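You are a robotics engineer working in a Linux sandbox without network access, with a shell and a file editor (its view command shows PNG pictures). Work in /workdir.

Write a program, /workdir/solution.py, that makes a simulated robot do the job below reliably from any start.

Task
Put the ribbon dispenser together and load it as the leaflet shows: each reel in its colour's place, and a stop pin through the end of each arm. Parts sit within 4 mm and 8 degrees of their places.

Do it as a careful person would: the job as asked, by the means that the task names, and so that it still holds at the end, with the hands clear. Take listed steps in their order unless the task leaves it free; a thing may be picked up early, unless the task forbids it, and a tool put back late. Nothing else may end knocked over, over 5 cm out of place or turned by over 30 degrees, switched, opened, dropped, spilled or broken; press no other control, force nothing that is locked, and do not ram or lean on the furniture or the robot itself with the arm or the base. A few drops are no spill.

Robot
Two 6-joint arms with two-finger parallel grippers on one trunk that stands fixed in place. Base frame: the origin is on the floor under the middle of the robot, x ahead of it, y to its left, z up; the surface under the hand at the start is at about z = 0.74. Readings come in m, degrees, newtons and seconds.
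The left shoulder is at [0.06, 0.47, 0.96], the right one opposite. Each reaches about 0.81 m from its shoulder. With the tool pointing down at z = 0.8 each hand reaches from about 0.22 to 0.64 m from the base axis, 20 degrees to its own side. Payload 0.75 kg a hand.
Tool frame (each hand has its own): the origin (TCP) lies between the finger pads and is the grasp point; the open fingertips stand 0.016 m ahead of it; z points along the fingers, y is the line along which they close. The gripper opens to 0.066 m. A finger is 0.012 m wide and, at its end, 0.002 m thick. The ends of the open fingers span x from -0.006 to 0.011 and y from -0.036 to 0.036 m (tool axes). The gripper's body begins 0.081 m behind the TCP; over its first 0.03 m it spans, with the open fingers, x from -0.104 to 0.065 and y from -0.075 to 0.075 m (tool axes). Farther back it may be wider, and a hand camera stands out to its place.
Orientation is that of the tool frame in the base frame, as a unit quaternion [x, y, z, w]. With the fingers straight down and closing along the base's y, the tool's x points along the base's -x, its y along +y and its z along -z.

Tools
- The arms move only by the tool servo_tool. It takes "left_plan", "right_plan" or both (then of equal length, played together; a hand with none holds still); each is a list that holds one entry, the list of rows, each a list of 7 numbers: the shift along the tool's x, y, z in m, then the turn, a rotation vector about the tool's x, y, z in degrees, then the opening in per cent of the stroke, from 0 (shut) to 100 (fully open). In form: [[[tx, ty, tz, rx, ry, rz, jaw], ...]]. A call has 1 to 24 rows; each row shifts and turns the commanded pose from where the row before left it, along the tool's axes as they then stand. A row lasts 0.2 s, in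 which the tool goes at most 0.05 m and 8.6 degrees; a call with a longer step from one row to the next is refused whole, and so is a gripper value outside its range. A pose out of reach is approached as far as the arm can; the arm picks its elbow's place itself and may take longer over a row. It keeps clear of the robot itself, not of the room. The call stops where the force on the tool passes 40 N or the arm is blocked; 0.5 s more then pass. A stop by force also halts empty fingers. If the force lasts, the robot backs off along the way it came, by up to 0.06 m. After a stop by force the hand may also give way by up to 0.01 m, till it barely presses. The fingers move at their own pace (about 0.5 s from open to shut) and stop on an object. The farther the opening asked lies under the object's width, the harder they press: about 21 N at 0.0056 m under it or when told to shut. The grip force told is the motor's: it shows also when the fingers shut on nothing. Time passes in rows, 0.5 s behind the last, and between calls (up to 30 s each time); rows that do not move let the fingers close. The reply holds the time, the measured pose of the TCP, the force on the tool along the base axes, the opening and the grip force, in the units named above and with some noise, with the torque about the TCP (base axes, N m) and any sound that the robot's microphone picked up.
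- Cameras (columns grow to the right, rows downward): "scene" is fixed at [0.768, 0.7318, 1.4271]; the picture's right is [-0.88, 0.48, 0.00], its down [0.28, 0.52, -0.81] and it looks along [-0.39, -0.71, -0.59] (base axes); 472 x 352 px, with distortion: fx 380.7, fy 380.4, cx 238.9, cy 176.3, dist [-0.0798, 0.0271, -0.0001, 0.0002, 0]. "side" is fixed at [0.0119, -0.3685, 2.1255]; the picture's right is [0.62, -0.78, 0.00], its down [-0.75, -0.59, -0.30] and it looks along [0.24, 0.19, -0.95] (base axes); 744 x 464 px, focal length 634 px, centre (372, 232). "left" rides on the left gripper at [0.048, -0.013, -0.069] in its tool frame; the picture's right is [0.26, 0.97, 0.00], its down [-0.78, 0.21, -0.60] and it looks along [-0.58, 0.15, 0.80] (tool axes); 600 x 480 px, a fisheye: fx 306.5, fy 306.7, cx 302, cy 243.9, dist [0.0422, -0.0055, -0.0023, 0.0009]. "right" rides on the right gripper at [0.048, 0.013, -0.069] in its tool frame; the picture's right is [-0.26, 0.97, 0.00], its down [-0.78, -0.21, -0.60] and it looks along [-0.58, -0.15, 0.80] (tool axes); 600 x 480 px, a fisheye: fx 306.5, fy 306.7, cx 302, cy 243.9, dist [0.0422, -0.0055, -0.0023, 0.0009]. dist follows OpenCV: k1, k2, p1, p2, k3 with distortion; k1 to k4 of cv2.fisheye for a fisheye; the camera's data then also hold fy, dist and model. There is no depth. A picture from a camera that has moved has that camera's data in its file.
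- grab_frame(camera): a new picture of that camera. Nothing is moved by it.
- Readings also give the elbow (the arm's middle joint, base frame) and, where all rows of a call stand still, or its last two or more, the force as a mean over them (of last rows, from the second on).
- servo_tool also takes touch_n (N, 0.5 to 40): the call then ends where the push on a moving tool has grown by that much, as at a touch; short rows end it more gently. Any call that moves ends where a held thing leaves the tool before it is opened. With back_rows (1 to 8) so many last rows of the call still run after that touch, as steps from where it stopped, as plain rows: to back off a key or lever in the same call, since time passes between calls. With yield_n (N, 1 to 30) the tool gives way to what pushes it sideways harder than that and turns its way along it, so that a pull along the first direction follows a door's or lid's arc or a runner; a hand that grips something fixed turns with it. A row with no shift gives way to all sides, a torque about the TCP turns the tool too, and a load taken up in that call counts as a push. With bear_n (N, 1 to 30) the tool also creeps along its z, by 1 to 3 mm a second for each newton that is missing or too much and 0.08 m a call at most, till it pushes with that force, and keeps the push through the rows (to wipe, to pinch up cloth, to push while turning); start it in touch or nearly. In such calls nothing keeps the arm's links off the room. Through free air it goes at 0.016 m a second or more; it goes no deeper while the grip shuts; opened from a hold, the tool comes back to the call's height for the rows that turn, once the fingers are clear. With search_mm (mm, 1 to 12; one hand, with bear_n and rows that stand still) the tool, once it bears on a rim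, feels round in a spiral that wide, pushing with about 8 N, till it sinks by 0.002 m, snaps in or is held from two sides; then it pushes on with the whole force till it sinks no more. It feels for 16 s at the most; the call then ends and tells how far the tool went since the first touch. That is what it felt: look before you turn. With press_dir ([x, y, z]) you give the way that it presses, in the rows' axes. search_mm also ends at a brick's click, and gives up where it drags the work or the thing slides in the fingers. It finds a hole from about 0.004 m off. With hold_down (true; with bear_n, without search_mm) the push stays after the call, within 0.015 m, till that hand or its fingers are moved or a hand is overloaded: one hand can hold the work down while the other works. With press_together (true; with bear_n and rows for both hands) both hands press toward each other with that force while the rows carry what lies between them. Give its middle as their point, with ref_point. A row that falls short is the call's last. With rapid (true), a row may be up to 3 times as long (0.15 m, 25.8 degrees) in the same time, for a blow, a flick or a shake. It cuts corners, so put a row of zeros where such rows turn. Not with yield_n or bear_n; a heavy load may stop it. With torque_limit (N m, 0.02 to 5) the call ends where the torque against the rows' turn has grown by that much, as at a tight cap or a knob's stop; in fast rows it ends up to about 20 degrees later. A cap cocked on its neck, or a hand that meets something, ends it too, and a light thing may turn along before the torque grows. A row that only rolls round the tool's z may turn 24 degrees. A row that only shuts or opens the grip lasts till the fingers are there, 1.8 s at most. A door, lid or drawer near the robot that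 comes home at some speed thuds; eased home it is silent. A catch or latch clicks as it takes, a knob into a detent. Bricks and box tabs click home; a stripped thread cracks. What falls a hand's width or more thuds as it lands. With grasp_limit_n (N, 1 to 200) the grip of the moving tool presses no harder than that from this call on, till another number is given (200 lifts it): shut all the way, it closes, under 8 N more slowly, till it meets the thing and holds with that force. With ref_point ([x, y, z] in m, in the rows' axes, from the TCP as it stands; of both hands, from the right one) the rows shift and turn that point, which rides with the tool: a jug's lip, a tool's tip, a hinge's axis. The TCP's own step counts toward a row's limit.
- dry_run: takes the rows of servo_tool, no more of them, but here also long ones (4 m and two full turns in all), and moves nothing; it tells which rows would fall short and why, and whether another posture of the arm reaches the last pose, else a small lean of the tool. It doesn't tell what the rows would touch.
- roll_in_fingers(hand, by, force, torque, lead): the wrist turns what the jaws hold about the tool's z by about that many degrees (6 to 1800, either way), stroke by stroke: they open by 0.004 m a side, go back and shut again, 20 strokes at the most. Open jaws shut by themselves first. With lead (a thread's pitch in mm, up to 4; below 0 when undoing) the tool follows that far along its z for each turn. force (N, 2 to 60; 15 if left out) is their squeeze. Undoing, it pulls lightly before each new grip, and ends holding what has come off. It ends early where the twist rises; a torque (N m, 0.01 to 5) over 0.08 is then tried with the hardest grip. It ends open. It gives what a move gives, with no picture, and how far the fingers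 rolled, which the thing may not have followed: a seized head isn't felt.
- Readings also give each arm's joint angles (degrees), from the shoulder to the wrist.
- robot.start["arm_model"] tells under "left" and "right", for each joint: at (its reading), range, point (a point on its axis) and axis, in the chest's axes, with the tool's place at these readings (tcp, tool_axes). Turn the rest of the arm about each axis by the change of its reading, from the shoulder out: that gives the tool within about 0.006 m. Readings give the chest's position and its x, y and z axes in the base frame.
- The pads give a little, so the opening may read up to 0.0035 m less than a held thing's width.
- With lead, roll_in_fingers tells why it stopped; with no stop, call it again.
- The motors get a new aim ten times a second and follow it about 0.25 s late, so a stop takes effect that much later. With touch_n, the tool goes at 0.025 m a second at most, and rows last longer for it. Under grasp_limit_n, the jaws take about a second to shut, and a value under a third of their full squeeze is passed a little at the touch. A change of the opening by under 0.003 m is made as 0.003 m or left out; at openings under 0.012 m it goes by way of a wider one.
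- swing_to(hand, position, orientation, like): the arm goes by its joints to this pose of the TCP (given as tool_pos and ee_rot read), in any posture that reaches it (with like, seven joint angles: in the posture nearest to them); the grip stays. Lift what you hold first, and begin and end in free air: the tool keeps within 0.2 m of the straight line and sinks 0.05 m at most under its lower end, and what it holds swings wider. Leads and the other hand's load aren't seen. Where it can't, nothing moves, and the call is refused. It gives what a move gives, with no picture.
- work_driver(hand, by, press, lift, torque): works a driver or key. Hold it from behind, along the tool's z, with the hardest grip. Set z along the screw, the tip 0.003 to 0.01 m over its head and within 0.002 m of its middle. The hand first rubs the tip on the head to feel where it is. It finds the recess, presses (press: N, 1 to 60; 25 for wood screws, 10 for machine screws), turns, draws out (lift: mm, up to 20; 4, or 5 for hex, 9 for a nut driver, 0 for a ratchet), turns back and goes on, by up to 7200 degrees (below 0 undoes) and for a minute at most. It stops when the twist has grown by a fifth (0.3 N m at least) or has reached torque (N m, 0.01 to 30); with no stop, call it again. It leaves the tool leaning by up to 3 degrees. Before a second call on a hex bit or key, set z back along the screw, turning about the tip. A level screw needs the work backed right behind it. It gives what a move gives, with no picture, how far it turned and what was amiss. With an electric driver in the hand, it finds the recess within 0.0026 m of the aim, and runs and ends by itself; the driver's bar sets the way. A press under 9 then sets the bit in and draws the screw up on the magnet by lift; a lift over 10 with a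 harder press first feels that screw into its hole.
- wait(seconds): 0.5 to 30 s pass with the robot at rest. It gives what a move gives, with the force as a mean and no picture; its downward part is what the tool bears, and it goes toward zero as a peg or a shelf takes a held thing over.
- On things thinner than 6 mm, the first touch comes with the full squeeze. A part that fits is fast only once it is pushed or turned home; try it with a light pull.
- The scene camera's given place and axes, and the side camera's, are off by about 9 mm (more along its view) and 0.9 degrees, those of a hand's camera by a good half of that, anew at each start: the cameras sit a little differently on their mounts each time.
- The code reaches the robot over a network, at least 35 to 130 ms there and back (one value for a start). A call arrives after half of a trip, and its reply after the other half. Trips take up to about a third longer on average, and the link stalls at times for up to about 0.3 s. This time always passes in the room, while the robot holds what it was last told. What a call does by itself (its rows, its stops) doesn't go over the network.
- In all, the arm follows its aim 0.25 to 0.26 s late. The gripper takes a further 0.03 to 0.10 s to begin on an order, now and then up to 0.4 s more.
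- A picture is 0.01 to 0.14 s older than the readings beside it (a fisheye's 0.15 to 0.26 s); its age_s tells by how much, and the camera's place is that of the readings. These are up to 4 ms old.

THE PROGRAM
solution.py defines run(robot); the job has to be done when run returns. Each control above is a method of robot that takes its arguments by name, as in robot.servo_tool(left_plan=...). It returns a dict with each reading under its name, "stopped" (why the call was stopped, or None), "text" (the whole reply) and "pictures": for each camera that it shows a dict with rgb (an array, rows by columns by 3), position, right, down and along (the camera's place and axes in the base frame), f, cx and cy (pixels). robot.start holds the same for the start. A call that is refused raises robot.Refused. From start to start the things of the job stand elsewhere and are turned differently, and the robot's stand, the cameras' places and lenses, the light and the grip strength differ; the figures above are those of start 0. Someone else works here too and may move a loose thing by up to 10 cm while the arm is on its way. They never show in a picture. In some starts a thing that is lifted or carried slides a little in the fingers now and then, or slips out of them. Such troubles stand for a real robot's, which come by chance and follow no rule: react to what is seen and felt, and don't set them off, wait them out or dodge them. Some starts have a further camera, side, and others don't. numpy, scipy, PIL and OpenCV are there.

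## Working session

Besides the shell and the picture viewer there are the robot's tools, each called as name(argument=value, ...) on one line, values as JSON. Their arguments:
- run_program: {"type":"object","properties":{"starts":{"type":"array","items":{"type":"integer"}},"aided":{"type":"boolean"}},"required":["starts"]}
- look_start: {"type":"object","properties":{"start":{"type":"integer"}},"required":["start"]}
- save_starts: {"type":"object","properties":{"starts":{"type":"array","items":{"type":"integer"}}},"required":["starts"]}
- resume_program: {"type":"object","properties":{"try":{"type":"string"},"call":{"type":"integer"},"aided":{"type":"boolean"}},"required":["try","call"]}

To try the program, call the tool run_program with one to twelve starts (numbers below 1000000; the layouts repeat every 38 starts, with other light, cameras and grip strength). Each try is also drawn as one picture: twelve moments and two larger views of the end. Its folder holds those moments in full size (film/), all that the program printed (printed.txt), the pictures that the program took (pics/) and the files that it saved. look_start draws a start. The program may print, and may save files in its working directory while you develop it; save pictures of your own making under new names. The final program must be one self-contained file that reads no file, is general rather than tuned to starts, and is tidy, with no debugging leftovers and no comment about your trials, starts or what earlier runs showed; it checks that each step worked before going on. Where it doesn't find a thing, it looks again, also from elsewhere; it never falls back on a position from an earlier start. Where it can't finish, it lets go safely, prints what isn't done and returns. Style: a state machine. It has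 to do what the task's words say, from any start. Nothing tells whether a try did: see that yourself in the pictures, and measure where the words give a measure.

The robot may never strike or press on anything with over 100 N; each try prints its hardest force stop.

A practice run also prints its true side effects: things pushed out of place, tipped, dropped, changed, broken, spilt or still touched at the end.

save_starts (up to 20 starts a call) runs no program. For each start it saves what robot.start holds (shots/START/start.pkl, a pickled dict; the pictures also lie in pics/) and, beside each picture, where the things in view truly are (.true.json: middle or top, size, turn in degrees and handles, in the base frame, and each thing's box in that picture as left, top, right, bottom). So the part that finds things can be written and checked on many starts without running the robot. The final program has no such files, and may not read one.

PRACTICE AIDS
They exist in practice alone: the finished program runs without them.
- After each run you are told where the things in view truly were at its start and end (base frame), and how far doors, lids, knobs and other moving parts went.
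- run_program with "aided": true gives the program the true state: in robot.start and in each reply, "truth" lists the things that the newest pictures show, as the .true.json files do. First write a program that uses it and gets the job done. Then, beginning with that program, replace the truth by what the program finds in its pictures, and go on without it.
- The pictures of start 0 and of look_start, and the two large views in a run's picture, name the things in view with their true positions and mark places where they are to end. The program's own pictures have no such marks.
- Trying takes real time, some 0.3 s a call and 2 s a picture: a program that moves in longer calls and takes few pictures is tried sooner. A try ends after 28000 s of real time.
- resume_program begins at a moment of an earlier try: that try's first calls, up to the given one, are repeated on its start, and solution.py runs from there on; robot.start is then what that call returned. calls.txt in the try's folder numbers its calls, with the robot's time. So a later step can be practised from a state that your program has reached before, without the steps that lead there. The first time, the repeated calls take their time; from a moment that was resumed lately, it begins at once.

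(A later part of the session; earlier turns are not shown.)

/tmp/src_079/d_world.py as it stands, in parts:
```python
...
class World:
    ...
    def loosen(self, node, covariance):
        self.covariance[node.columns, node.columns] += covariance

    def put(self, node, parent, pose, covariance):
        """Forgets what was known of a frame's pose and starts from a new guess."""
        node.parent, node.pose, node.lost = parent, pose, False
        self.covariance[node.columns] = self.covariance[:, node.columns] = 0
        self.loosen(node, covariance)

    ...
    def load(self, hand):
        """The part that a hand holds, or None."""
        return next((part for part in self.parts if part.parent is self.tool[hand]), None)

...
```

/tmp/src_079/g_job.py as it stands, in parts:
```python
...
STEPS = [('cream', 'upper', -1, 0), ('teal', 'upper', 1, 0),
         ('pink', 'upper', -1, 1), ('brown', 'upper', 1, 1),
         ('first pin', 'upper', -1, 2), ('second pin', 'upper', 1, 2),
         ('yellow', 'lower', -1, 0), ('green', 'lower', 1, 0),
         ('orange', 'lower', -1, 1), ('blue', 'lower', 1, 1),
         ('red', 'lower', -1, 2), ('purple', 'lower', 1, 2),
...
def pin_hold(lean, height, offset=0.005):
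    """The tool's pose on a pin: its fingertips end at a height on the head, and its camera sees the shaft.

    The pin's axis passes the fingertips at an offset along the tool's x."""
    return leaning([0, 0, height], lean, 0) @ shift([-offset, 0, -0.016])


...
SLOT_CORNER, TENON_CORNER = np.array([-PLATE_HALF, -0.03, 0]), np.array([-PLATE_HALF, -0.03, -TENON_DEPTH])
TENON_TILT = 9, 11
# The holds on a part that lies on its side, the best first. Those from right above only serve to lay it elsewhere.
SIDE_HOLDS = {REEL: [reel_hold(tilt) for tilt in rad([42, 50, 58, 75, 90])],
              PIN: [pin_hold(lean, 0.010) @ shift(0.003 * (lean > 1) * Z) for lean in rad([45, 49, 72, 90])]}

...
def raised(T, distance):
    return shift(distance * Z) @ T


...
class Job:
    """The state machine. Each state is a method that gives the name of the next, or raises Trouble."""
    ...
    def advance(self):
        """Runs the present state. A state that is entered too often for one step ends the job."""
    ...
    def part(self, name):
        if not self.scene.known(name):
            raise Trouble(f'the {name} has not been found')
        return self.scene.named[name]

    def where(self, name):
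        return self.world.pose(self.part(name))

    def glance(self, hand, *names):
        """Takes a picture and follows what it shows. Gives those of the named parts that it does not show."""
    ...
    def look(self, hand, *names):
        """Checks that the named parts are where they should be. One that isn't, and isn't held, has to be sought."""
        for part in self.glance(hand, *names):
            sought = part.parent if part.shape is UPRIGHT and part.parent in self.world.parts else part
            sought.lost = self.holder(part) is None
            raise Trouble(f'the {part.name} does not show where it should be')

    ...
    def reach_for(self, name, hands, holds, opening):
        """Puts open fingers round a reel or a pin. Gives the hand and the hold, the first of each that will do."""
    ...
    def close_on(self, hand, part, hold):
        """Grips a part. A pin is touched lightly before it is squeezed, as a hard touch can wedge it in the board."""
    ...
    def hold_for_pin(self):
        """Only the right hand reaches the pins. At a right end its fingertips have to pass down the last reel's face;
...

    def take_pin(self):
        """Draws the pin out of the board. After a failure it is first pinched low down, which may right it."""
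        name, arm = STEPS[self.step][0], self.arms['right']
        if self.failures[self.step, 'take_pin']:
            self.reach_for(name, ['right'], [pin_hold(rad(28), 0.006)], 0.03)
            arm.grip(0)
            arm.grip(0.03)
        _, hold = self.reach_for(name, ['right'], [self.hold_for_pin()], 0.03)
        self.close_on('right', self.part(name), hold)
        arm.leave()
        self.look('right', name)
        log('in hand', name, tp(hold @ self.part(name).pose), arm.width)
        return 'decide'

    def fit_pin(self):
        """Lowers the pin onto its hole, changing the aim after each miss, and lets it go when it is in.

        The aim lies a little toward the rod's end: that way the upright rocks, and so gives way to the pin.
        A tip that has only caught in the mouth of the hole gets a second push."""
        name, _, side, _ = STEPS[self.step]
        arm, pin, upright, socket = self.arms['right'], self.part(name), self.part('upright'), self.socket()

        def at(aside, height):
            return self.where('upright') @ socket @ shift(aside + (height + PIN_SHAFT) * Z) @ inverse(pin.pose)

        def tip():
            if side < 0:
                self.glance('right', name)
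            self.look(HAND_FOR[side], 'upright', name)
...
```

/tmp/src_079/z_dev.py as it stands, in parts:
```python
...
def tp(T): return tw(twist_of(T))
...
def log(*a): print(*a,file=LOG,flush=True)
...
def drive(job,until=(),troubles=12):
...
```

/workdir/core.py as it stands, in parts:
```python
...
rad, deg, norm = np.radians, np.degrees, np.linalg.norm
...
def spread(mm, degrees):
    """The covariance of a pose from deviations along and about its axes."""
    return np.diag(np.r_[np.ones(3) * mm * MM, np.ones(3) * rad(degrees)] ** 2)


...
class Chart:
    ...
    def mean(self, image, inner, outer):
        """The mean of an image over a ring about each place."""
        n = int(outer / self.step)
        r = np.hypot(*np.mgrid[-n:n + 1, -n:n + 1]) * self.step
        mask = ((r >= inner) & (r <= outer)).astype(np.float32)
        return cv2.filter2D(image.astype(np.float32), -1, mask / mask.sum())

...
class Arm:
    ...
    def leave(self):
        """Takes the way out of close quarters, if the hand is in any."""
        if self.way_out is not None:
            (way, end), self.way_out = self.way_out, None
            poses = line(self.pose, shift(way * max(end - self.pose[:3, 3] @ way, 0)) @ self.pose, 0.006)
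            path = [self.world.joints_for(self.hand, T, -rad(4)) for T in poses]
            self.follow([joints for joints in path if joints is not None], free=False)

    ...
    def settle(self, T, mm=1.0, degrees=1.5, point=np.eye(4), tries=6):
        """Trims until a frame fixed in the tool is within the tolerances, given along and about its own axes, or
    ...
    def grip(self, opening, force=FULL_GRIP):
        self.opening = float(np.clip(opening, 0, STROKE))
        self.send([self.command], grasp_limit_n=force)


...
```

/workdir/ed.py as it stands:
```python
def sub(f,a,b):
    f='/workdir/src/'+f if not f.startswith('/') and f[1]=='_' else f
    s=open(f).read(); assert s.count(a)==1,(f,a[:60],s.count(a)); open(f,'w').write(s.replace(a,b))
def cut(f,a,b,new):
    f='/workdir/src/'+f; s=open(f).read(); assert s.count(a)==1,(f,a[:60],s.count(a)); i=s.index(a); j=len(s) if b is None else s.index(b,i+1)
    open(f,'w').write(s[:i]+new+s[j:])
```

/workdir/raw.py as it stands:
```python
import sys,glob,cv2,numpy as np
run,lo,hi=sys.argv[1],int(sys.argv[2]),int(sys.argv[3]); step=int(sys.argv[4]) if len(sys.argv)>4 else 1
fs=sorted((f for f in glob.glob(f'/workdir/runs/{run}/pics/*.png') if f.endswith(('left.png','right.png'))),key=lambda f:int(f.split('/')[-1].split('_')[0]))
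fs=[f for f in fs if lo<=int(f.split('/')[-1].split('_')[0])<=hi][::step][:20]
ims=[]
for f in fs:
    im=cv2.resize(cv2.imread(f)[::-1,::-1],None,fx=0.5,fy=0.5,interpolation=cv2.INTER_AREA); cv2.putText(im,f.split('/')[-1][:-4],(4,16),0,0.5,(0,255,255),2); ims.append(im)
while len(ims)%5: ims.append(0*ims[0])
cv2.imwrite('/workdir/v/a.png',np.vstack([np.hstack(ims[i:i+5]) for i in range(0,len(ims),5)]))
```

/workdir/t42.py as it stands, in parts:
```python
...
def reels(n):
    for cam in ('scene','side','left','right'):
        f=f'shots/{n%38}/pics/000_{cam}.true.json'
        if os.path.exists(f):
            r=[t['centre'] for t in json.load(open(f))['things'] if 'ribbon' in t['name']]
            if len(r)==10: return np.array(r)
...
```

run_program(starts=[3006])

```text
start 3006: the program ran to its end; ended at 1290 s after 805 calls; force stops 0; side effects: none; picture: runs/081_start3006/film.png
truly, at the start (base frame, m): dispenser foot middle [0.489, -0.058, 0.754], turned -10.0 degrees; dispenser upright middle [0.541, 0.263, 0.81], turned -87.0 degrees; ribbon reel middle [0.426, 0.344, 0.77], turned -87.0 degrees; ribbon reel middle [0.364, -0.463, 0.77], turned -91.0 degrees; ribbon reel middle [0.347, 0.253, 0.77], turned -87.0 degrees; ribbon reel middle [0.448, -0.464, 0.77], turned -91.0 degrees; ribbon reel middle [0.351, 0.167, 0.77], turned -87.0 degrees; ribbon reel middle [0.368, -0.291, 0.77], turned -91.0 degrees; ribbon reel middle [0.342, 0.339, 0.77], turned -87.0 degrees; ribbon reel middle [0.435, 0.172, 0.77], turned -87.0 degrees; ribbon reel middle [0.422, -0.377, 0.77], turned 64.0 degrees; ribbon reel middle [0.452, -0.292, 0.77], turned -91.0 degrees; stop pin middle [0.591, -0.307, 0.761], turned -91.0 degrees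; stop pin middle [0.59, -0.357, 0.761], turned -91.0 degrees; stop pin middle [0.589, -0.407, 0.761], turned -91.0 degrees; stop pin middle [0.587, -0.456, 0.761], turned -91.0 degrees
truly, at the end (base frame, m): dispenser foot middle [0.4, -0.013, 0.754], turned -87.0 degrees; dispenser upright middle [0.4, -0.014, 0.814], turned -87.0 degrees; ribbon reel middle [0.349, 0.005, 0.81], turned -177.0 degrees; ribbon reel middle [0.347, 0.03, 0.81], turned 3.0 degrees; ribbon reel middle [0.346, 0.056, 0.81], turned -177.0 degrees; ribbon reel middle [0.351, -0.038, 0.81], turned 3.0 degrees; ribbon reel middle [0.352, -0.063, 0.81], turned 3.0 degrees; ribbon reel middle [0.353, -0.088, 0.81], turned 3.0 degrees; ribbon reel middle [0.448, 0.011, 0.855], turned -177.0 degrees; ribbon reel middle [0.447, 0.036, 0.855], turned -177.0 degrees; ribbon reel middle [0.451, -0.033, 0.855], turned -177.0 degrees; ribbon reel middle [0.452, -0.057, 0.855], turned 3.0 degrees; stop pin middle [0.345, 0.077, 0.819], turned -45.0 degrees; reel and pin board middle [0.483, -0.379, 0.749], turned -91.0 degrees; reel board middle [0.465, 0.259, 0.749], turned -87.0 degrees
In the state place_foot: the foot does not show where it should be.
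undone: []
```

```bash
cd /workdir && ls runs/080_start3006/pics/*.png | sed 's/.*\///; s/.png//' | sort -n | awk -F_ '$1>225 && $1<1000' | tr '\n' ' ' | sed 's/_left/l/g; s/_right/r/g'; python3 raw.py 080_start3006 240 880 11
```

```text
228l 232l 238r 244r 249r 253r 256r 259r 262r 267r 270r 277r 283r 285l 288r 290l 293r 295l 299r 301l 304r 306l 309r 311l 314r 316l 319r 321l 325r 327l 330r 332l 335r 337l 340r 342l 345r 347l 351r 353l 356r 358l 361r 363l 366r 368l 371r 373l 376r 378l 382r 384l 387r 389l 392r 394l 403r 405l 408r 410l 413r 415l 418r 420l 423r 425l 429r 431l 434r 436l 439r 441l 444r 446l 449r 451l 454r 456l 460r 462l 465r 467l 470r 472l 480r 483l 486r 488l 491r 493l 496r 498l 501r 503l 506r 508l 511r 513l 517r 519l 522r 524l 527r 529l 532r 534l 537r 539l 542r 544l 547r 549l 553r 555l 558r 560l 563r 565l 568r 570l 573r 575l 578r 580l 583r 585l 588r 591l 594r 596l 599r 601l 604r 606l 609r 611l 614r 616l 619r 621l 624r 626l 629r 632l 635r 637l 640r 642l 645r 647l 650r 652l 655r 657l 660r 662l 665r 667l 670r 673l 676r 678l 681r 683l 686r 688l 691r 693l 696r 698l 701r 703l 706r 708l 711r 713l 717r 719l 722r 724l 727r 729l 732r 734l 737r 739l 742r 744l 747r 749l 752r 754l 757r 759l 763r 765l 768r 770l 773r 775l 778r 780l 788r 790l 793r 795l 798r 800l 804r 806l 809r 811l 814r 816l 819r 821l 824r 826l 829r 831l 834r 836l 839r 841l 844r 846l 852r 861r 868r 874r 876l 879r 881l 885r 887l 890r 892l 895r 897l 900r 902l 905r 907l 911r 913l 918r 925r 929r 932r 935r 938r 941r 944r 947r 950r 953r 956r 959r 963r 967l 974l 978l 982l 985l 988l 991l 995l 
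```

View /workdir/v/a.png

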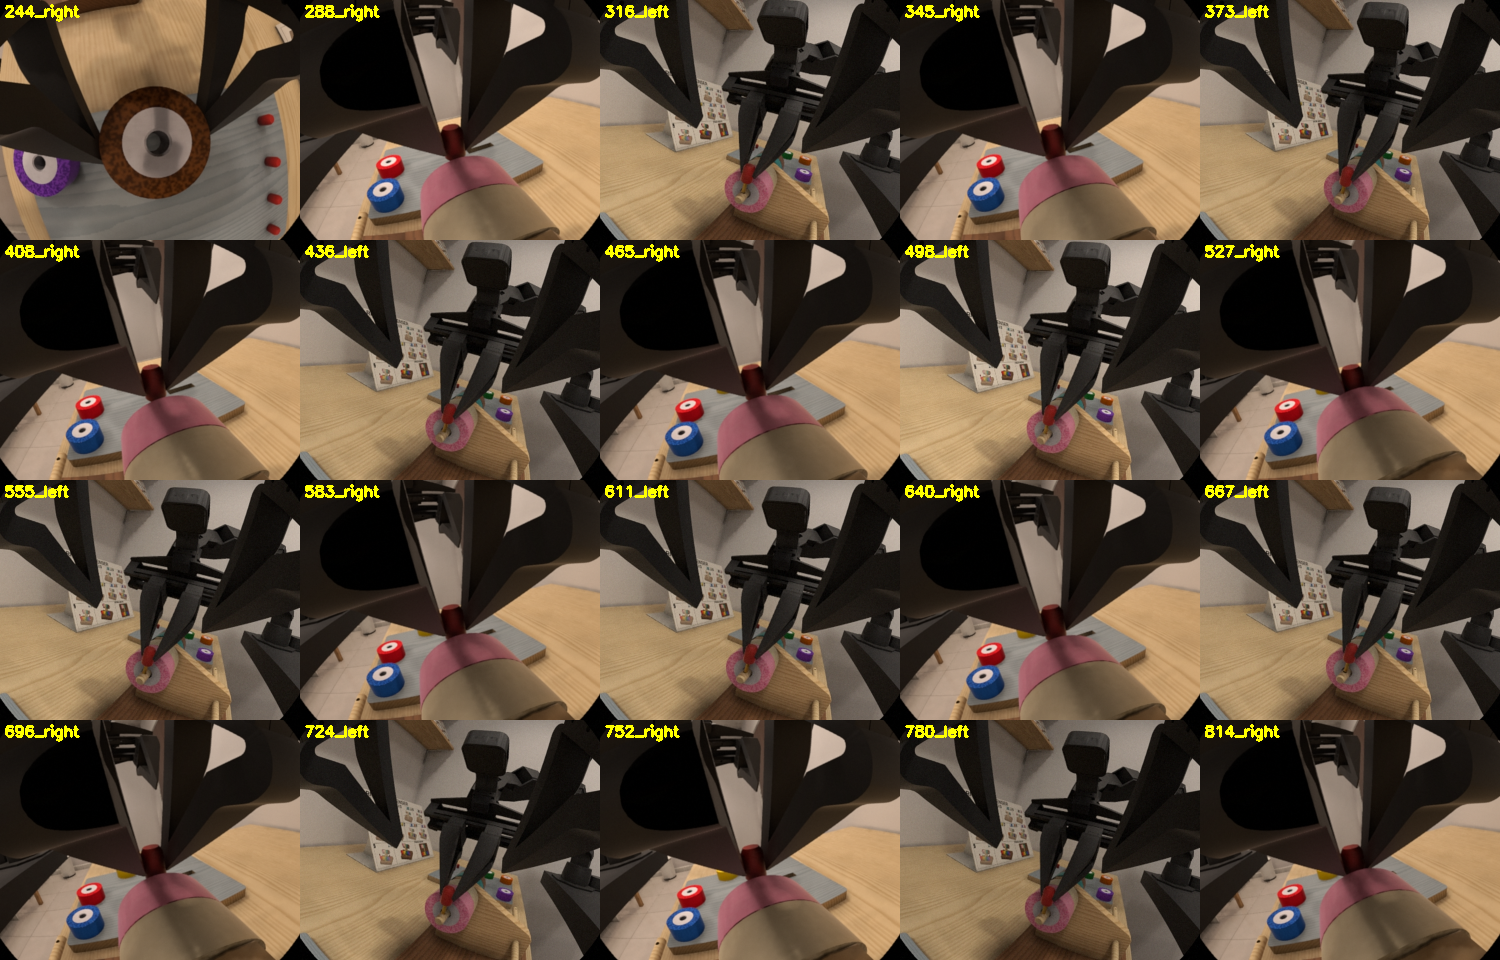

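```bash
cd /workdir && python3 - <<'EOF'
import cv2,numpy as np
d='runs/080_start3006/pics/'
ims=[]
for n in (285,301,311,327,353,378,384,394,425,472,555,846,876,887,897,902,907,913):
    im=cv2.imread(f'{d}{n:03d}_left.png')[::-1,::-1][310:410,260:340]
    im=cv2.resize(np.clip(im*1.6,0,255).astype(np.uint8),None,fx=3.2,fy=3.2,interpolation=cv2.INTER_CUBIC); cv2.putText(im,str(n),(4,16),0,0.55,(0,255,255),2); ims.append(im)
cv2.imwrite('v/a.png',np.vstack([np.hstack(ims[i:i+6]) for i in range(0,18,6)]))
EOF
grep -n "first pin\|tried\|sunk\|caught\|lined" runs/081_start3006/log.txt | grep -v view | sed -n 14,60p | cut -c1-140
```

```text
230:    lined [-0.34  2.67  0.4 ] [-0.21  0.53  0.39]
233:tried [ 1.42  0.67 -2.12  0.49  1.6   0.04]
236:    lined [-1.38  0.99  1.55] [-0.42  0.51  0.71]
239:    lined [-0.53  0.57  0.24] [-0.52  0.78  0.83]
242:tried [-0.07  0.   -9.02 -0.1   0.11  0.11]
261:in hand first pin [-0.91 -0.17  2.59  0.14 -1.01 -0.  ] 0.0108
271:    lined [0.67 1.63 1.78] [0.21 0.61 1.6 ]
275:    lined [-0.39  1.46  1.71] [0.02 1.19 2.04]
279:    lined [ 0.42 -0.43  0.08] [0.18 0.92 1.68]
283:    lined [-1.09  0.74  0.47] [-0.07  1.07  1.58]
287:    lined [ 0.11 -0.63  0.97] [-0.04  0.69  1.6 ]
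291:    lined [ 0.21 -0.42  0.22] [0.09 0.43 1.35]
295:tried [ 0.3  -0.28 -3.16]
299:sunk [ 0.34 -0.32 -4.36] [-0.12 -0.16] -0.08
323:    lined [ 0.36  1.75 -0.82] [0.34 0.81 1.1 ]
326:    lined [-0.05 -0.35  0.26] [0.32 0.62 1.13]
329:tried [ 0.39 -0.83  0.03]
332:    lined [-0.46  1.18 -0.63] [0.17 0.85 0.96]
335:    lined [-0.18 -0.44  1.43] [0.19 0.74 1.28]
338:    lined [ 0.74 -0.37  1.67] [0.37 0.57 1.63]
341:    lined [-0.39 -0.59 -0.4 ] [0.39 0.47 1.42]
344:    lined [0.3  0.21 0.38] [0.45 0.5  1.43]
347:tried [-0.33 -0.35 -2.63]
350:sunk [-0.37  0.13 -9.72] [-0.32  0.22] 0.32
372:    lined [-1.3  -1.13 -0.34] [-1.43  0.39 -0.53]
375:    lined [ 0.98 -0.37  0.84] [-0.84  0.08 -0.01]
378:    lined [-0.86  1.26 -0.06] [-1.07  0.44 -0.02]
381:tried [ 0.03 -0.08 -8.1   0.15 -0.08  0.35]
414:    lined [-0.7   1.78  0.7 ] [-0.25  0.29  1.27]
417:    lined [-0.23 -1.23 -0.5 ] [-0.35 -0.15  1.06]
420:tried [ 0.89 -0.09 -7.25  0.14  0.38 -0.1 ]
470:    lined [-0.9  -2.28  1.18] [-0.79 -0.55  1.44]
473:    lined [-0.4   0.45 -1.29] [-0.87 -0.42  0.86]
476:    lined [-0.98  1.08 -1.67] [-1.11 -0.11  0.34]
479:    lined [-0.57 -0.01 -0.59] [-1.24 -0.14  0.19]
482:tried [-0.16 -0.71 -8.48 -0.27  0.36 -0.11]
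527:    lined [-1.63  1.6  -0.34] [-1.39  0.01  0.05]
530:    lined [-1.2  -0.74 -1.37] [-1.93 -0.33 -0.59]
533:    lined [-0.24 -0.05  0.02] [-2.01 -0.24 -0.56]
536:tried [ 0.74 -0.24 -7.06 -0.    0.33 -0.11]
564:    lined [-0.94 -1.13 -0.62] [-0.95  0.73 -0.36]
567:    lined [ 0.36 -0.41 -0.08] [-0.7   0.31 -0.66]
570:tried [ 0.83 -0.04 -6.02  0.19  0.22 -0.28]
600:    lined [-0.7   1.47  0.49] [-0.12 -0.29  0.82]
603:    lined [-0.51  0.31 -0.32] [-0.33 -0.1   0.72]
606:tried [ 0.77  1.   -7.63 -0.2   0.61  0.41]
644:    lined [-0.05  1.07 -0.13] [0.05 0.5  0.27]
```

View /workdir/v/a.png

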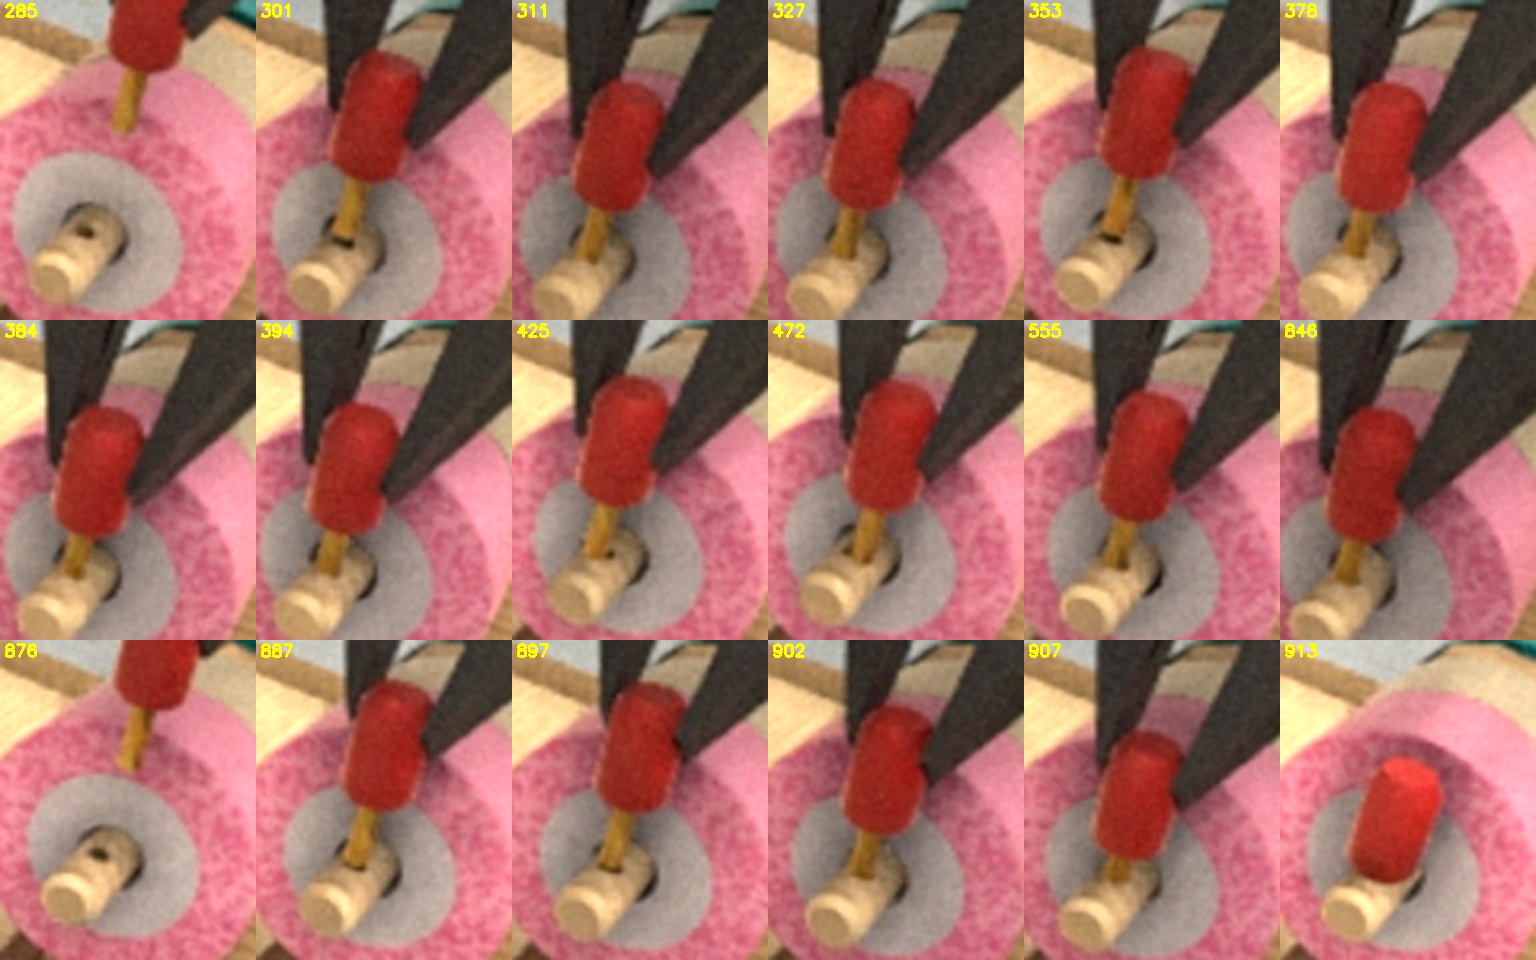

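```bash
cd /workdir && cat > t50.py <<'EOF'
import re,glob,sys,numpy as np
np.set_printoptions(suppress=True,precision=2,linewidth=200)
def vec(s): return [float(x) for x in s.split()]
for runs in (['059','060','061','063','067'],['077'],['079','081']):
    rows=[]
    for r in runs:
      for f in sorted(glob.glob(f'runs/{r}_*/log.txt')):
        cur=None
        for l in open(f):
            m=re.match(r'in hand (\w+) pin \d* ?\[(.*?)\]',l)
            if m:
                cur=dict(f=f[5:-8],name=m[1],h=vec(m[2]),tried=0,sunk=[],tr=[]); rows.append(cur); continue
            if l.startswith('in hand'): cur=None
            if cur is None: continue
            if l.startswith('tried'): cur['tried']+=1
            m=re.match(r'sunk \[(.*?)\]',l)
            if m: cur['sunk'].append(vec(m[1])[2])
            if l.startswith('TROUBLE') and 'pin' in l: cur['tr'].append(l.split(' ',3)[3].strip())
    print(runs,len(rows))
    for names in (('first','third'),('second','fourth')):
        R=[r for r in rows if r['name'] in names]
        if not R: continue
        H=np.array([r['h'] for r in R]); print(' ',names,len(R),'mean',H.mean(0),'sd',H.std(0),'max z',np.sort(H[:,2])[-5:],'min z',np.sort(H[:,2])[:3])
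    L=sorted([r for r in rows if r['name'] in('first','third')],key=lambda r:-r['h'][2])
    for r in L[:9]: print('    ',r['f'],r['name'],np.array(r['h'][:5]),r['tried'],r['sunk'],r['tr'])
EOF
python3 t50.py
```

```text
['059', '060', '061', '063', '067'] 142
  ('first', 'third') 70 mean [-0.5  -0.25  1.18  0.23  0.1   0.  ] sd [0.6  0.16 0.66 0.54 0.72 0.  ] max z [2.12 2.23 2.31 2.33 2.34] min z [-1.07 -0.91 -0.03]
  ('second', 'fourth') 72 mean [-0.24 -0.29  1.4   0.08 -0.05  0.  ] sd [0.66 0.14 0.79 0.34 0.61 0.  ] max z [2.3  2.38 2.61 2.66 3.24] min z [-0.96 -0.6  -0.44]
     067_start2020 first [-0.6  -0.36  2.34 -0.11  1.14] 1 [-6.69] []
     061_start408 third [-0.16 -0.49  2.33  0.03 -0.05] 3 [-7.46] []
     061_start401 first [-1.23 -0.51  2.31  0.02  0.38] 1 [-5.93] []
     061_start401 third [ 0.16 -0.43  2.23 -0.02 -1.09] 5 [-6.12] []
     067_start2021 first [ 0.15  0.05  2.12  1.3  -1.37] 1 [-6.86] []
     067_start2012 first [-0.66 -0.14  2.09 -0.12 -0.4 ] 1 [-5.16] []
     067_start2016 third [-1.21 -0.12  2.09  0.87  1.25] 1 [-7.93] []
     063_start2003 third [-1.14 -0.25  2.08  0.85  1.36] 2 [-6.67] ['the fourth pin is out of reach']
     063_start1041 first [ 0.1  -0.03  2.04  0.12  0.1 ] 1 [-5.47] []
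['077'] 49
  ('first', 'third') 25 mean [-0.3  -0.3   1.6  -0.04 -1.1   0.  ] sd [1.05 0.18 0.96 0.69 1.47 0.  ] max z [2.8  2.89 2.98 3.12 3.57] min z [0.16 0.28 0.48]
  ('second', 'fourth') 24 mean [ 0.12 -0.3   2.23  0.14 -0.23  0.  ] sd [0.81 0.11 0.82 0.36 0.84 0.  ] max z [3.05 3.15 3.19 3.46 3.92] min z [0.63 1.03 1.3 ]
     077_start2031 third [ 1.61 -0.3   3.57  0.52 -3.2 ] 1 [-5.48] []
     077_start2032 third [ 0.61 -0.25  3.12 -0.51  0.48] 1 [-5.35] []
     077_start2028 first [ 0.97 -0.34  2.98 -0.35 -0.78] 1 [-5.33] []
     077_start2030 first [-0.32 -0.28  2.89  0.4  -0.88] 1 [-6.04] []
     077_start2030 third [-1.26 -0.17  2.8  -0.34 -0.04] 1 [-7.06] []
     077_start2029 first [-1.36 -0.22  2.67  0.76 -0.78] 1 [-6.24] []
     077_start2024 first [-0.19  0.02  2.19  1.22 -2.92] 3 [-6.15] []
     077_start2029 third [-0.05 -0.41  2.17  0.04 -0.76] 1 [-6.84] []
     077_start2027 first [ 0.46 -0.61  1.89 -1.21  0.54] 1 [-4.26] []
['079', '081'] 52
  ('first', 'third') 26 mean [-0.54 -0.29  1.03  0.13  0.05  0.  ] sd [1.16 0.14 0.9  0.64 1.07 0.  ] max z [1.97 2.21 2.59 2.65 2.74] min z [-0.7  -0.58  0.06]
  ('second', 'fourth') 26 mean [ 0.09 -0.29  1.74  0.11 -0.    0.  ] sd [1.   0.07 1.04 0.28 1.54 0.  ] max z [2.46 2.51 2.7  2.71 3.33] min z [-2.12  0.34  0.77]
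     081_start3006 third [ 0.87 -0.37  2.74  0.14 -2.88] 1 [-5.54] []
     079_start2043 third [ 0.77 -0.14  2.65  0.27 -0.6 ] 1 [-6.4] []
     081_start3006 first [-0.91 -0.17  2.59  0.14 -1.01] 1 [-4.36] []
     079_start2035 third [ 1.37 -0.27  2.21  0.1  -0.61] 1 [-5.83] []
     079_start2039 third [ 0.69 -0.24  1.97  0.17  0.1 ] 3 [-6.02] []
     079_start2039 first [ 0.49 -0.27  1.86 -0.06 -0.15] 1 [-4.73] []
     079_start2041 first [-2.36 -0.47  1.74 -0.01  0.19] 1 [-7.95] []
     079_start2041 third [ 0.15 -0.38  1.44  0.39  0.39] 2 [-7.98] []
     079_start2038 third [-0.25 -0.29  1.38  0.25 -0.6 ] 1 [-8.38] []
```

```bash
cd /workdir && python3 - <<'EOF'
import cv2,numpy as np
d='runs/080_start3006/pics/'
ims=[]
for n in (277,283,288,304,309,314,345,376,392,527,814,844,868,874,895,900,905,911):
    im=cv2.imread(f'{d}{n:03d}_right.png')[::-1,::-1][230:350,255:351]
    im=cv2.resize(np.clip(im*2.0,0,255).astype(np.uint8),None,fx=2.6,fy=2.6,interpolation=cv2.INTER_CUBIC); cv2.putText(im,str(n),(4,16),0,0.55,(0,255,255),2); ims.append(im)
cv2.imwrite('v/a.png',np.vstack([np.hstack(ims[i:i+6]) for i in range(0,18,6)]))
EOF
sed -n 1,135p src/f_motion.py
```

```text
# ---------------------------------------------------------------- keeping clear

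class Trouble(Exception):
    """A step can't be done or didn't work."""


class Refusal(Trouble):
    """The robot refused a call and did not move."""


class Room:
    """What one arm, with what it holds, has to keep clear of as things stand now."""

    def __init__(self, world, hand, width=None, ignore=(), alone=False):
        self.world, self.hand = world, hand
        held = [part for part in world.parts if part.parent is world.tool[hand]]
        self.balls = np.vstack([hand_balls(world.chain[hand].width if width is None else width)]
                               + [carry(part.pose, part.shape.balls) for part in held])
        solids = [np.array([[0, 0, 1, -TABLE]]), TRUNK] + world.fences
        for part in world.parts:
            if part not in held and part not in ignore:
                T = world.pose(part)
                solids += [np.c_[planes[:, :3] @ T[:3, :3].T, planes[:, 3] - planes[:, :3] @ T[:3, :3].T @ T[:3, 3]]
                           for planes in part.shape.solids]
        self.planes = np.vstack(solids).astype(np.float32)
        self.starts = np.cumsum([0] + [len(planes) for planes in solids[:-1]])
        far = world.chain[OTHER[hand]]
        self.far = self.body(far.hand, far.joints, hand_balls(far.width)) + [0, 0, 10 * alone, 0]

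    def body(self, hand, joints, balls):
        return np.vstack([carry(self.world.tool_at(hand, joints), balls), arm_balls(hand, joints)])

    def gap(self, joints, apart=0.025):
        """The least distance from things at these joint angles; from the other arm, what is over apart."""
        balls = self.body(self.hand, joints, self.balls)
        heights = np.c_[balls[:, :3], np.ones(len(balls))].astype(np.float32) @ self.planes.T
        things = (np.maximum.reduceat(heights, self.starts, axis=1).min(1) - balls[:, 3]).min()
        arm = (cdist(balls[:, :3], self.far[:, :3]) - balls[:, 3:] - self.far[:, 3]).min()
        return min(things, arm - apart)

    def free(self, a, b, margin):
        """Whether the straight way of the joints is clear; near its ends it may be as tight as they are."""
        length = np.abs(b - a) @ LEVERS
        ends = self.gap(a) - 0.002, self.gap(b) - 0.002
        for s in np.linspace(0, 1, int(length / 0.02) + 2)[1:-1]:
            wanted = min(margin, ends[0] + 0.1 * s * length, ends[1] + 0.1 * (1 - s) * length)
            if self.gap(a + s * (b - a)) < wanted:
                return False
        return True

    def route(self, start, goal):
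        """Joint angles to pass on the way to a goal, the goal included, with as wide a margin as can be had."""
        world, hand, random = self.world, self.hand, self.world.random
        ends = [world.tool_at(hand, q) for q in (start, goal)]
        for margin, attempts in ((0.025, 40), (0.011, 80), (0.004, 200)):
            if self.free(start, goal, margin):
                return [goal]
            for attempt in range(attempts):
                rise = min(0.03 + 0.02 * attempt, random.uniform(0.02, 0.25))
                scatter = min(0.003 * attempt, 0.08)
                vias = [shift(rise * (Z - random.uniform(0, 0.8) * T[:3, 2]) + scatter * random.standard_normal(3)) @ T
                        @ turn(3 * scatter * random.standard_normal(3)) for T in ends]
                vias = [q for q in (world.joints_for(hand, T) for T in vias) if q is not None and self.gap(q) > margin]
                for way in [[q] for q in vias] + [vias] * (len(vias) == 2):
                    if all(self.free(a, b, margin) for a, b in zip([start] + way, way + [goal])):
                        return way + [goal]
        raise Trouble(f'there is no clear way for the {hand} arm')


# ---------------------------------------------------------------- driving the arms

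LEVERS = np.array([0.6, 0.6, 0.45, 0.2, 0.22, 0.1])
STIFFNESS = np.array([43, 265, 227, 78, 37, 10.4])
RUN_UP, LIGHT_GRIP, FULL_GRIP = 0.012, 5, 200
SCATTER = rad([0.06, 0.08, 0.1, 0.1, 0.09, 0.12])


def wrist_radius(q):
    return UPPER_ARM[0] * np.cos(q[1]) + UPPER_ARM[2] * np.sin(q[1]) + FOREARM * np.sin(q[1] + q[2])


def sag(q):
    """How far the command of each joint lies from where the arm's weight lets it rest."""
    return rad([0.0, -2.52 * wrist_radius(q), -0.18 - 0.9 * wrist_radius(q), 0.0, 0.0, 0.0])


def play(hand, q):
    """How far the command of each joint has to lead it before its friction lets it move."""
    return rad([0.28 - 0.045 * SIDE[hand], 1.6 * wrist_radius(q), 0.48, 0.13, 0.12, 0.3])


class Arm:
    """One arm. Its joints stick: each trails its command by its play, to either side of a slowly changing lag."""

    def __init__(self, rig, hand):
        self.rig, self.world, self.hand = rig, rig.world, hand
        self.tool, self.chain = self.world.tool[hand], self.world.chain[hand]
        self.opening, self.lag, self.way_out, self.course = STROKE, np.zeros(6), None, None
        self.relax()

    @property
    def pose(self):
        return self.world.pose(self.tool)

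    @property
    def width(self):
        return self.chain.width

    def at_rest(self):
        """The command at which the joints stay where they are without straining."""
        return self.chain.joints + sag(self.chain.joints) + self.lag

    def reach(self, T):
        joints = self.world.joints_for(self.hand, T, 0.0)
        if joints is None:
            raise Trouble(f'out of reach for the {self.hand} arm')
        return joints

    def relax(self):
        """Takes in that the robot has given up its command and rests where it is."""
        self.command, self.command_known, self.strain = self.at_rest(), False, np.zeros(6)
        self.aim = forward(self.hand, self.command)

    def row(self, T):
        """The row that takes the commanded pose to T, in the round numbers that the robot works with."""
        step = twist_of(inverse(self.aim) @ T)
        way, spin = step[:3].round(4), deg(step[3:]).round(1)
        self.aim = self.aim @ nudge(np.r_[way, rad(spin)])
        return [*way.tolist(), *spin.tolist(), round(100 * self.opening / STROKE, 1)]

    def steps(self, start, goal):
        """Joint angles from start (left out) to goal, each within a row's reach of the one before."""
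        for n in itertools.count(int(np.abs(goal - start).sum() / rad(12)) + 1):
```

View /workdir/v/a.png

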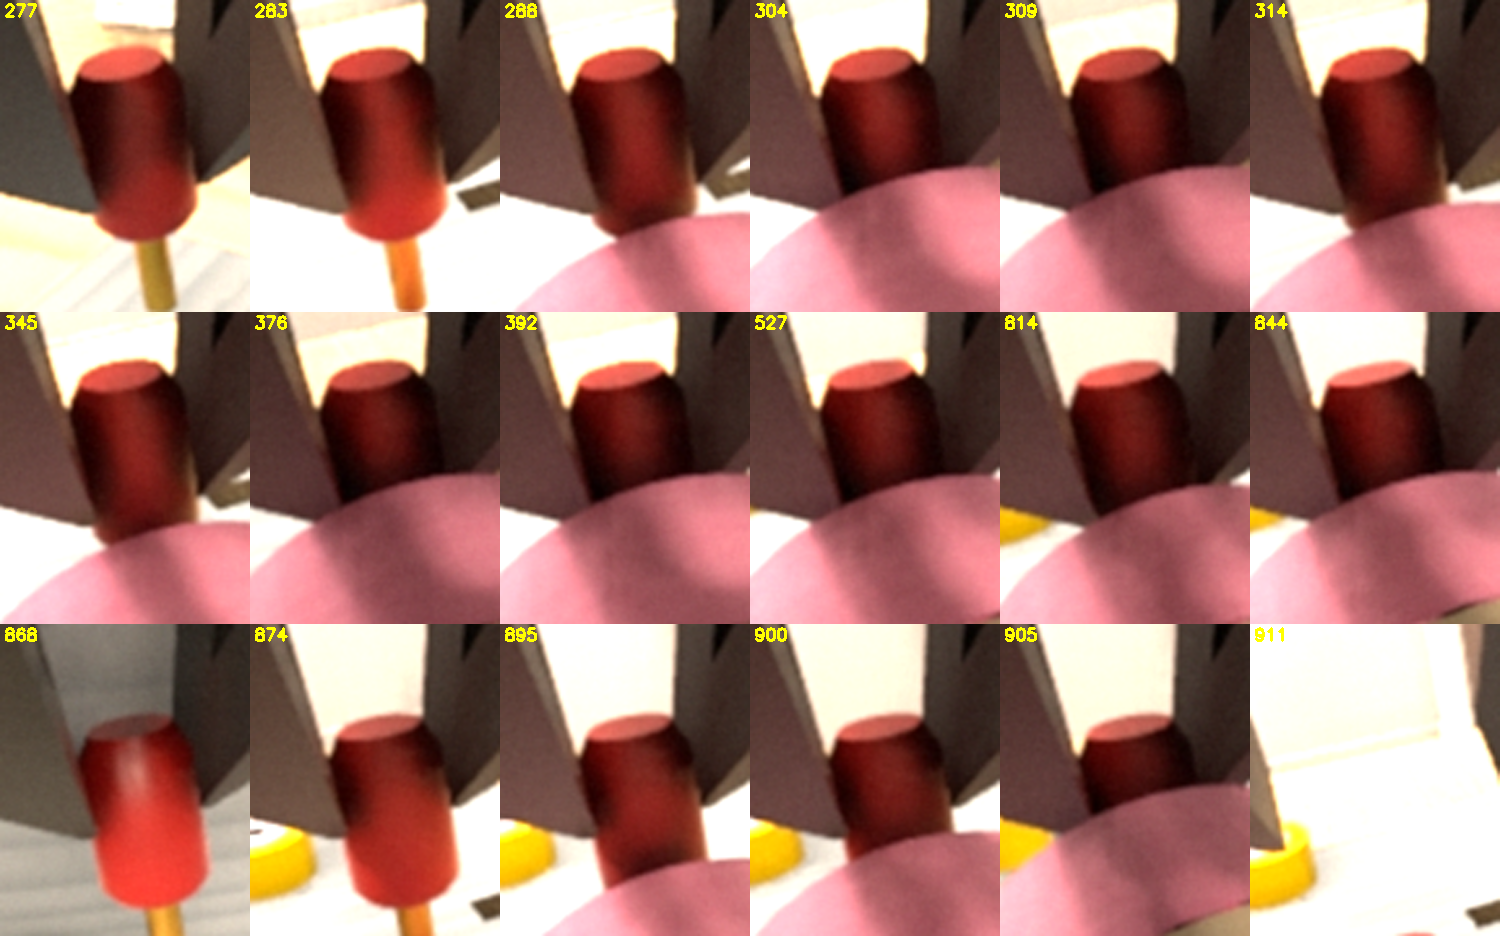

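```bash
cd /workdir && grep -n "def begin" -A26 src/d_world.py; grep -n "def put" -A22 src/d_world.py; grep -n "def refit" -A30 src/e_finding.py; grep -n "def settle" -A16 src/f_motion.py
```

```text
191:    def begin(self, view):
192-        """Makes the view's readings the current ones, with the noise that they have."""
193-        self.track(view.hand, view.joints, view.width)
194-        self.loosen(self.tool[view.hand], spread(0.1, 0.05))
195-
196-    def observe_fingers(self, view):
197-        return self.accept(self.fit(view, self.tool[view.hand], Fingers(view.width)))
109:    def put(self, node, parent, pose, covariance):
110-        """Forgets what was known of a frame's pose and starts from a new guess."""
111-        node.parent, node.pose, node.lost = parent, pose, False
112-        self.covariance[node.columns] = self.covariance[:, node.columns] = 0
113-        self.loosen(node, covariance)
114-
115-    def reframe(self, node, T):
116-        """Gives a frame another of the poses in which its part looks the same."""
117-        F = np.eye(len(self.covariance))
118-        F[node.columns, node.columns] = adjoint(inverse(T))
119-        node.pose, self.covariance = node.pose @ T, F @ self.covariance @ F.T
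120-
121-    def load(self, hand):
122-        """The part that a hand holds, or None."""
123-        return next((part for part in self.parts if part.parent is self.tool[hand]), None)
124-
125-    def track(self, hand, joints, width):
126-        """Takes in an arm's readings. The errors that its offsets don't explain change as the arm moves."""
127-        chain, tool = self.chain[hand], self.tool[hand]
128-        kept = np.exp(-norm(joints - chain.joints) / 1.0)
129-        chain.joints, chain.width = joints, width
130-        tool.pose = nudge(kept * twist_of(tool.pose))
131-        self.covariance[tool.columns] *= kept
380:    def refit(self, view, part):
381-        """Fits a part that is needed now. Gives whether it was seen; the foot vouches for the upright in it."""
382-        world, parent = self.world, part.parent
383-        if parent not in world.parts:
384-            self.outcome[part] = self.lock_on(view, part) and not self.mistaken(view, part)
385-            return bool(self.outcome[part])
386-        vouched = parent.shape is FOOT and (self.outcome.get(parent) or self.refit(view, parent)) and not part.lost
387-        self.outcome[part] = world.observe(view, part, 0.72 if part.lost else 0.55, parent.shape is UPRIGHT) or None
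388-        return bool(vouched or self.outcome[part])
389-
390-    def scan(self, view):
391-        """Follows what is known in a view, and looks for what is new or has been moved."""
392-        self.outcome = {}
393-        self.follow(view)
394-        self.find_reels(view)
395-        self.find_pins(view)
396-
397-    def review(self, views):
398-        """Looks in several views at once for the large parts that are missing, then for pins."""
399-        if not self.known('foot'):
400-            self.find_foot(views)
401-        if not all(self.known(hand + ' board') for hand in SIDE):
402-            self.find_boards(views)
403-        own = [view for view in views if view.hand == views[0].hand]
404-        if not self.known('upright') and self.known('left board') and len(own) > 2:
405-            self.find_upright(own)
406-        for view in views:
407-            self.world.begin(view)
408-            self.find_pins(view)
257:    def settle(self, T, mm=1.0, degrees=1.5, point=np.eye(4), tries=6):
258-        """Trims until a frame fixed in the tool is within the tolerances, given along and about its own axes, or
259-        until something holds it off."""
260-        tolerance = np.sqrt(np.diag(spread(np.array(mm), np.array(degrees))))
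261-        for _ in range(tries):
262-            before = self.miss(T, point)
263-            if np.abs(before / tolerance).max() < 1:
264-                return
265-            self.trim(T, point, tolerance)
266-            after = self.miss(T, point)[:3]
267-            if norm(after) > 0.009:
268-                raise Trouble(f'the {self.hand} hand is blocked')
269-            if norm(after) > 0.0045 and norm(after - before[:3]) < 0.0015:
270-                return
271-
272-    def run(self, start, end):
273-        """Drives along the course between two distances from its goal, with all play taken up in its direction."""
```

```bash
cd /workdir && sed -n 131,142p src/d_world.py; grep -n "def lock_on" -A32 src/e_finding.py; cat > e_tmp.py <<'EOF'
from ed import *
cut('g_job.py','    def take_pin(self):','    def fit_pin(self):','''    def take_pin(self):
        """Draws the pin out of the board. After a failure it is first pinched low down, which may right it.

        Fingers that sit too low on a pin for a left end would come down on the reels, so they grip it afresh."""
        name, _, side, _ = STEPS[self.step]
        arm, pin = self.arms['right'], self.part(name)
        if self.failures[self.step, 'take_pin']:
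            self.reach_for(name, ['right'], [pin_hold(rad(28), 0.006)], 0.03)
            arm.grip(0)
            arm.grip(0.03)
        _, hold = self.reach_for(name, ['right'], [self.hold_for_pin()], 0.03)
        self.close_on('right', pin, hold)
        for _ in range(2 if side < 0 else 0):
            self.glance('right', name)
            log('gripped', name, tp(hold @ pin.pose))
            self.world.loosen(pin, spread(1.5, [2, 2, 0.1]))
            if (hold @ pin.pose)[2, 3] < PIN_LOWEST:
                break
            self.world.put(pin, None, self.where(name), spread(1, 2))
            arm.grip(0.03)
            arm.settle(self.where(name) @ hold, mm=1.0, degrees=3, tries=5)
            self.close_on('right', pin, hold)
        arm.leave()
        self.look('right', name)
        log('in hand', name, tp(hold @ pin.pose), arm.width)
        return 'decide'

''')
sub('g_job.py','TENON_TILT = 9, 11\n','TENON_TILT = 9, 11\n# How far below their planned place on its head the fingers may hold a pin that goes in beside the reels.\nPIN_LOWEST = 0.0025\n')
EOF
python3 e_tmp.py && cat > exp_r.py <<'EOF'
_rf=Job.reach_for
def _rf2(self,name,hands,holds,opening):
    hand,hold=_rf(self,name,hands,holds,opening)
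    if name in ('first pin','third pin'):
        arm=self.arms[hand]; arm.settle(raised(arm.pose,-0.003),mm=0.8,degrees=3,tries=4)
    return hand,hold
Job.reach_for=_rf2
def run(robot):
    job=load(robot); job.advance(); drive(job,until=('take_reel','inspect','take_pin'))
EOF
python3 build.py exp_r.py && python3 -c "import solution" && grep "STATE take_pin \(4\|12\) " runs/079_start203[5-8]/log.txt runs/081_*/log.txt
```

```text
        self.covariance[tool.columns] *= kept
        self.covariance[:, tool.columns] *= kept
        self.loosen(tool, (1 - kept ** 2) * WANDER)

    def tool_at(self, hand, joints):
        """Where the tool truly is when the joints read these angles."""
        chain = self.chain[hand]
        return chain.parent.pose @ forward(hand, joints + chain.offsets) @ self.tool[hand].pose

    def joints_for(self, hand, T, margin=rad(2)):
        """What the joints read when the tool truly is at T, or None if that is out of reach."""
        chain = self.chain[hand]
357:    def lock_on(self, view, part):
358-        """Observes a part that may have slid on the table or in the fingers; the farther, the better it has to fit."""
359-        world, best = self.world, None
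360-        for mm, degrees, cost in ((0.1, 0.1, 0), (1.5, 1.5, 0.1), (5, 5, 0.18), (13, 12, 0.24)):
361-            slip = sliding(part.pose, part.shape, mm, degrees)
362-            if part.parent is not None:
363-                into = adjoint(inverse(part.pose))
364-                slip = into @ spread(mm * np.array([1, 0.15, 1]), degrees * np.array([0.25, 1, 0.25])) @ into.T
365-            world.loosen(part, slip)
366-            fit = world.fit(view, part)
367-            world.loosen(part, -slip)
368-            trust = (fit.support * fit.evidence + 0.55) / (fit.evidence + 1)
369-            merit = trust * (fit.surprise < 20) * (fit.evidence >= 6 or cost == 0) - cost
370-            if best is None or merit > best[0]:
371-                best = merit, fit, slip
372-            if best[0] > 0.8 - cost:
373-                break
374-        merit, fit, slip = best
375-        if part.parent is None and merit < 0.5:
376-            return False
377-        world.loosen(part, slip)
378-        return world.accept(fit, expected=part.parent is not None)
379-
380-    def refit(self, view, part):
381-        """Fits a part that is needed now. Gives whether it was seen; the foot vouches for the upright in it."""
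382-        world, parent = self.world, part.parent
383-        if parent not in world.parts:
384-            self.outcome[part] = self.lock_on(view, part) and not self.mistaken(view, part)
385-            return bool(self.outcome[part])
386-        vouched = parent.shape is FOOT and (self.outcome.get(parent) or self.refit(view, parent)) and not part.lost
387-        self.outcome[part] = world.observe(view, part, 0.72 if part.lost else 0.55, parent.shape is UPRIGHT) or None
388-        return bool(vouched or self.outcome[part])
389-
runs/079_start2035/log.txt:STATE take_pin 4 at call 239, t=408.6, cpu=42
runs/079_start2035/log.txt:STATE take_pin 12 at call 607, t=1011.1, cpu=82
runs/079_start2036/log.txt:STATE take_pin 4 at call 257, t=426.9, cpu=42
runs/079_start2036/log.txt:STATE take_pin 12 at call 623, t=981.2, cpu=79
runs/079_start2037/log.txt:STATE take_pin 4 at call 268, t=446.2, cpu=51
runs/079_start2037/log.txt:STATE take_pin 12 at call 650, t=1042.8, cpu=95
runs/079_start2038/log.txt:STATE take_pin 4 at call 228, t=390.0, cpu=41
runs/079_start2038/log.txt:STATE take_pin 12 at call 589, t=979.4, cpu=79
runs/081_start3006/log.txt:STATE take_pin 4 at call 269, t=453.4, cpu=44
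runs/081_start3006/log.txt:STATE take_pin 12 at call 660, t=1067.2, cpu=87
```

resume_program(try="081_start3006", call=269)

```text
start 3006: the program ran to its end; ended at 523 s after 54 calls; force stops 0; side effects: none; picture: runs/082_start3006/film.png
truly, at the start (base frame, m): dispenser foot middle [0.489, -0.058, 0.754], turned -10.0 degrees; dispenser upright middle [0.541, 0.263, 0.81], turned -87.0 degrees; ribbon reel middle [0.426, 0.344, 0.77], turned -87.0 degrees; ribbon reel middle [0.364, -0.463, 0.77], turned -91.0 degrees; ribbon reel middle [0.347, 0.253, 0.77], turned -87.0 degrees; ribbon reel middle [0.448, -0.464, 0.77], turned -91.0 degrees; ribbon reel middle [0.351, 0.167, 0.77], turned -87.0 degrees; ribbon reel middle [0.368, -0.291, 0.77], turned -91.0 degrees; ribbon reel middle [0.342, 0.339, 0.77], turned -87.0 degrees; ribbon reel middle [0.435, 0.172, 0.77], turned -87.0 degrees; ribbon reel middle [0.422, -0.377, 0.77], turned 64.0 degrees; ribbon reel middle [0.452, -0.292, 0.77], turned -91.0 degrees; stop pin middle [0.591, -0.307, 0.761], turned -91.0 degrees; stop pin middle [0.59, -0.357, 0.761], turned -91.0 degrees; stop pin middle [0.589, -0.407, 0.761], turned -91.0 degrees; stop pin middle [0.587, -0.456, 0.761], turned -91.0 degrees
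truly, at the end (base frame, m): dispenser foot middle [0.398, -0.012, 0.754], turned -87.0 degrees; dispenser upright middle [0.399, -0.012, 0.814], turned -87.0 degrees; ribbon reel middle [0.426, 0.344, 0.77], turned -87.0 degrees; ribbon reel middle [0.364, -0.463, 0.77], turned -91.0 degrees; ribbon reel middle [0.347, 0.253, 0.77], turned -87.0 degrees; ribbon reel middle [0.448, -0.464, 0.77], turned -91.0 degrees; ribbon reel middle [0.351, 0.167, 0.77], turned -87.0 degrees; ribbon reel middle [0.368, -0.291, 0.77], turned -91.0 degrees; ribbon reel middle [0.447, 0.012, 0.855], turned -178.0 degrees; ribbon reel middle [0.446, 0.037, 0.855], turned -178.0 degrees; ribbon reel middle [0.45, -0.031, 0.855], turned -177.0 degrees; ribbon reel middle [0.451, -0.056, 0.855], turned 3.0 degrees; stop pin middle [0.445, 0.058, 0.864], turned -46.0 degrees; stop pin middle [0.59, -0.356, 0.761], turned -91.0 degrees; stop pin middle [0.589, -0.406, 0.761], turned -91.0 degrees; reel board middle [0.465, 0.259, 0.749], turned -87.0 degrees
undone: ['second pin', 'yellow', 'green', 'orange', 'blue', 'red', 'purple', 'third pin', 'fourth pin']
```

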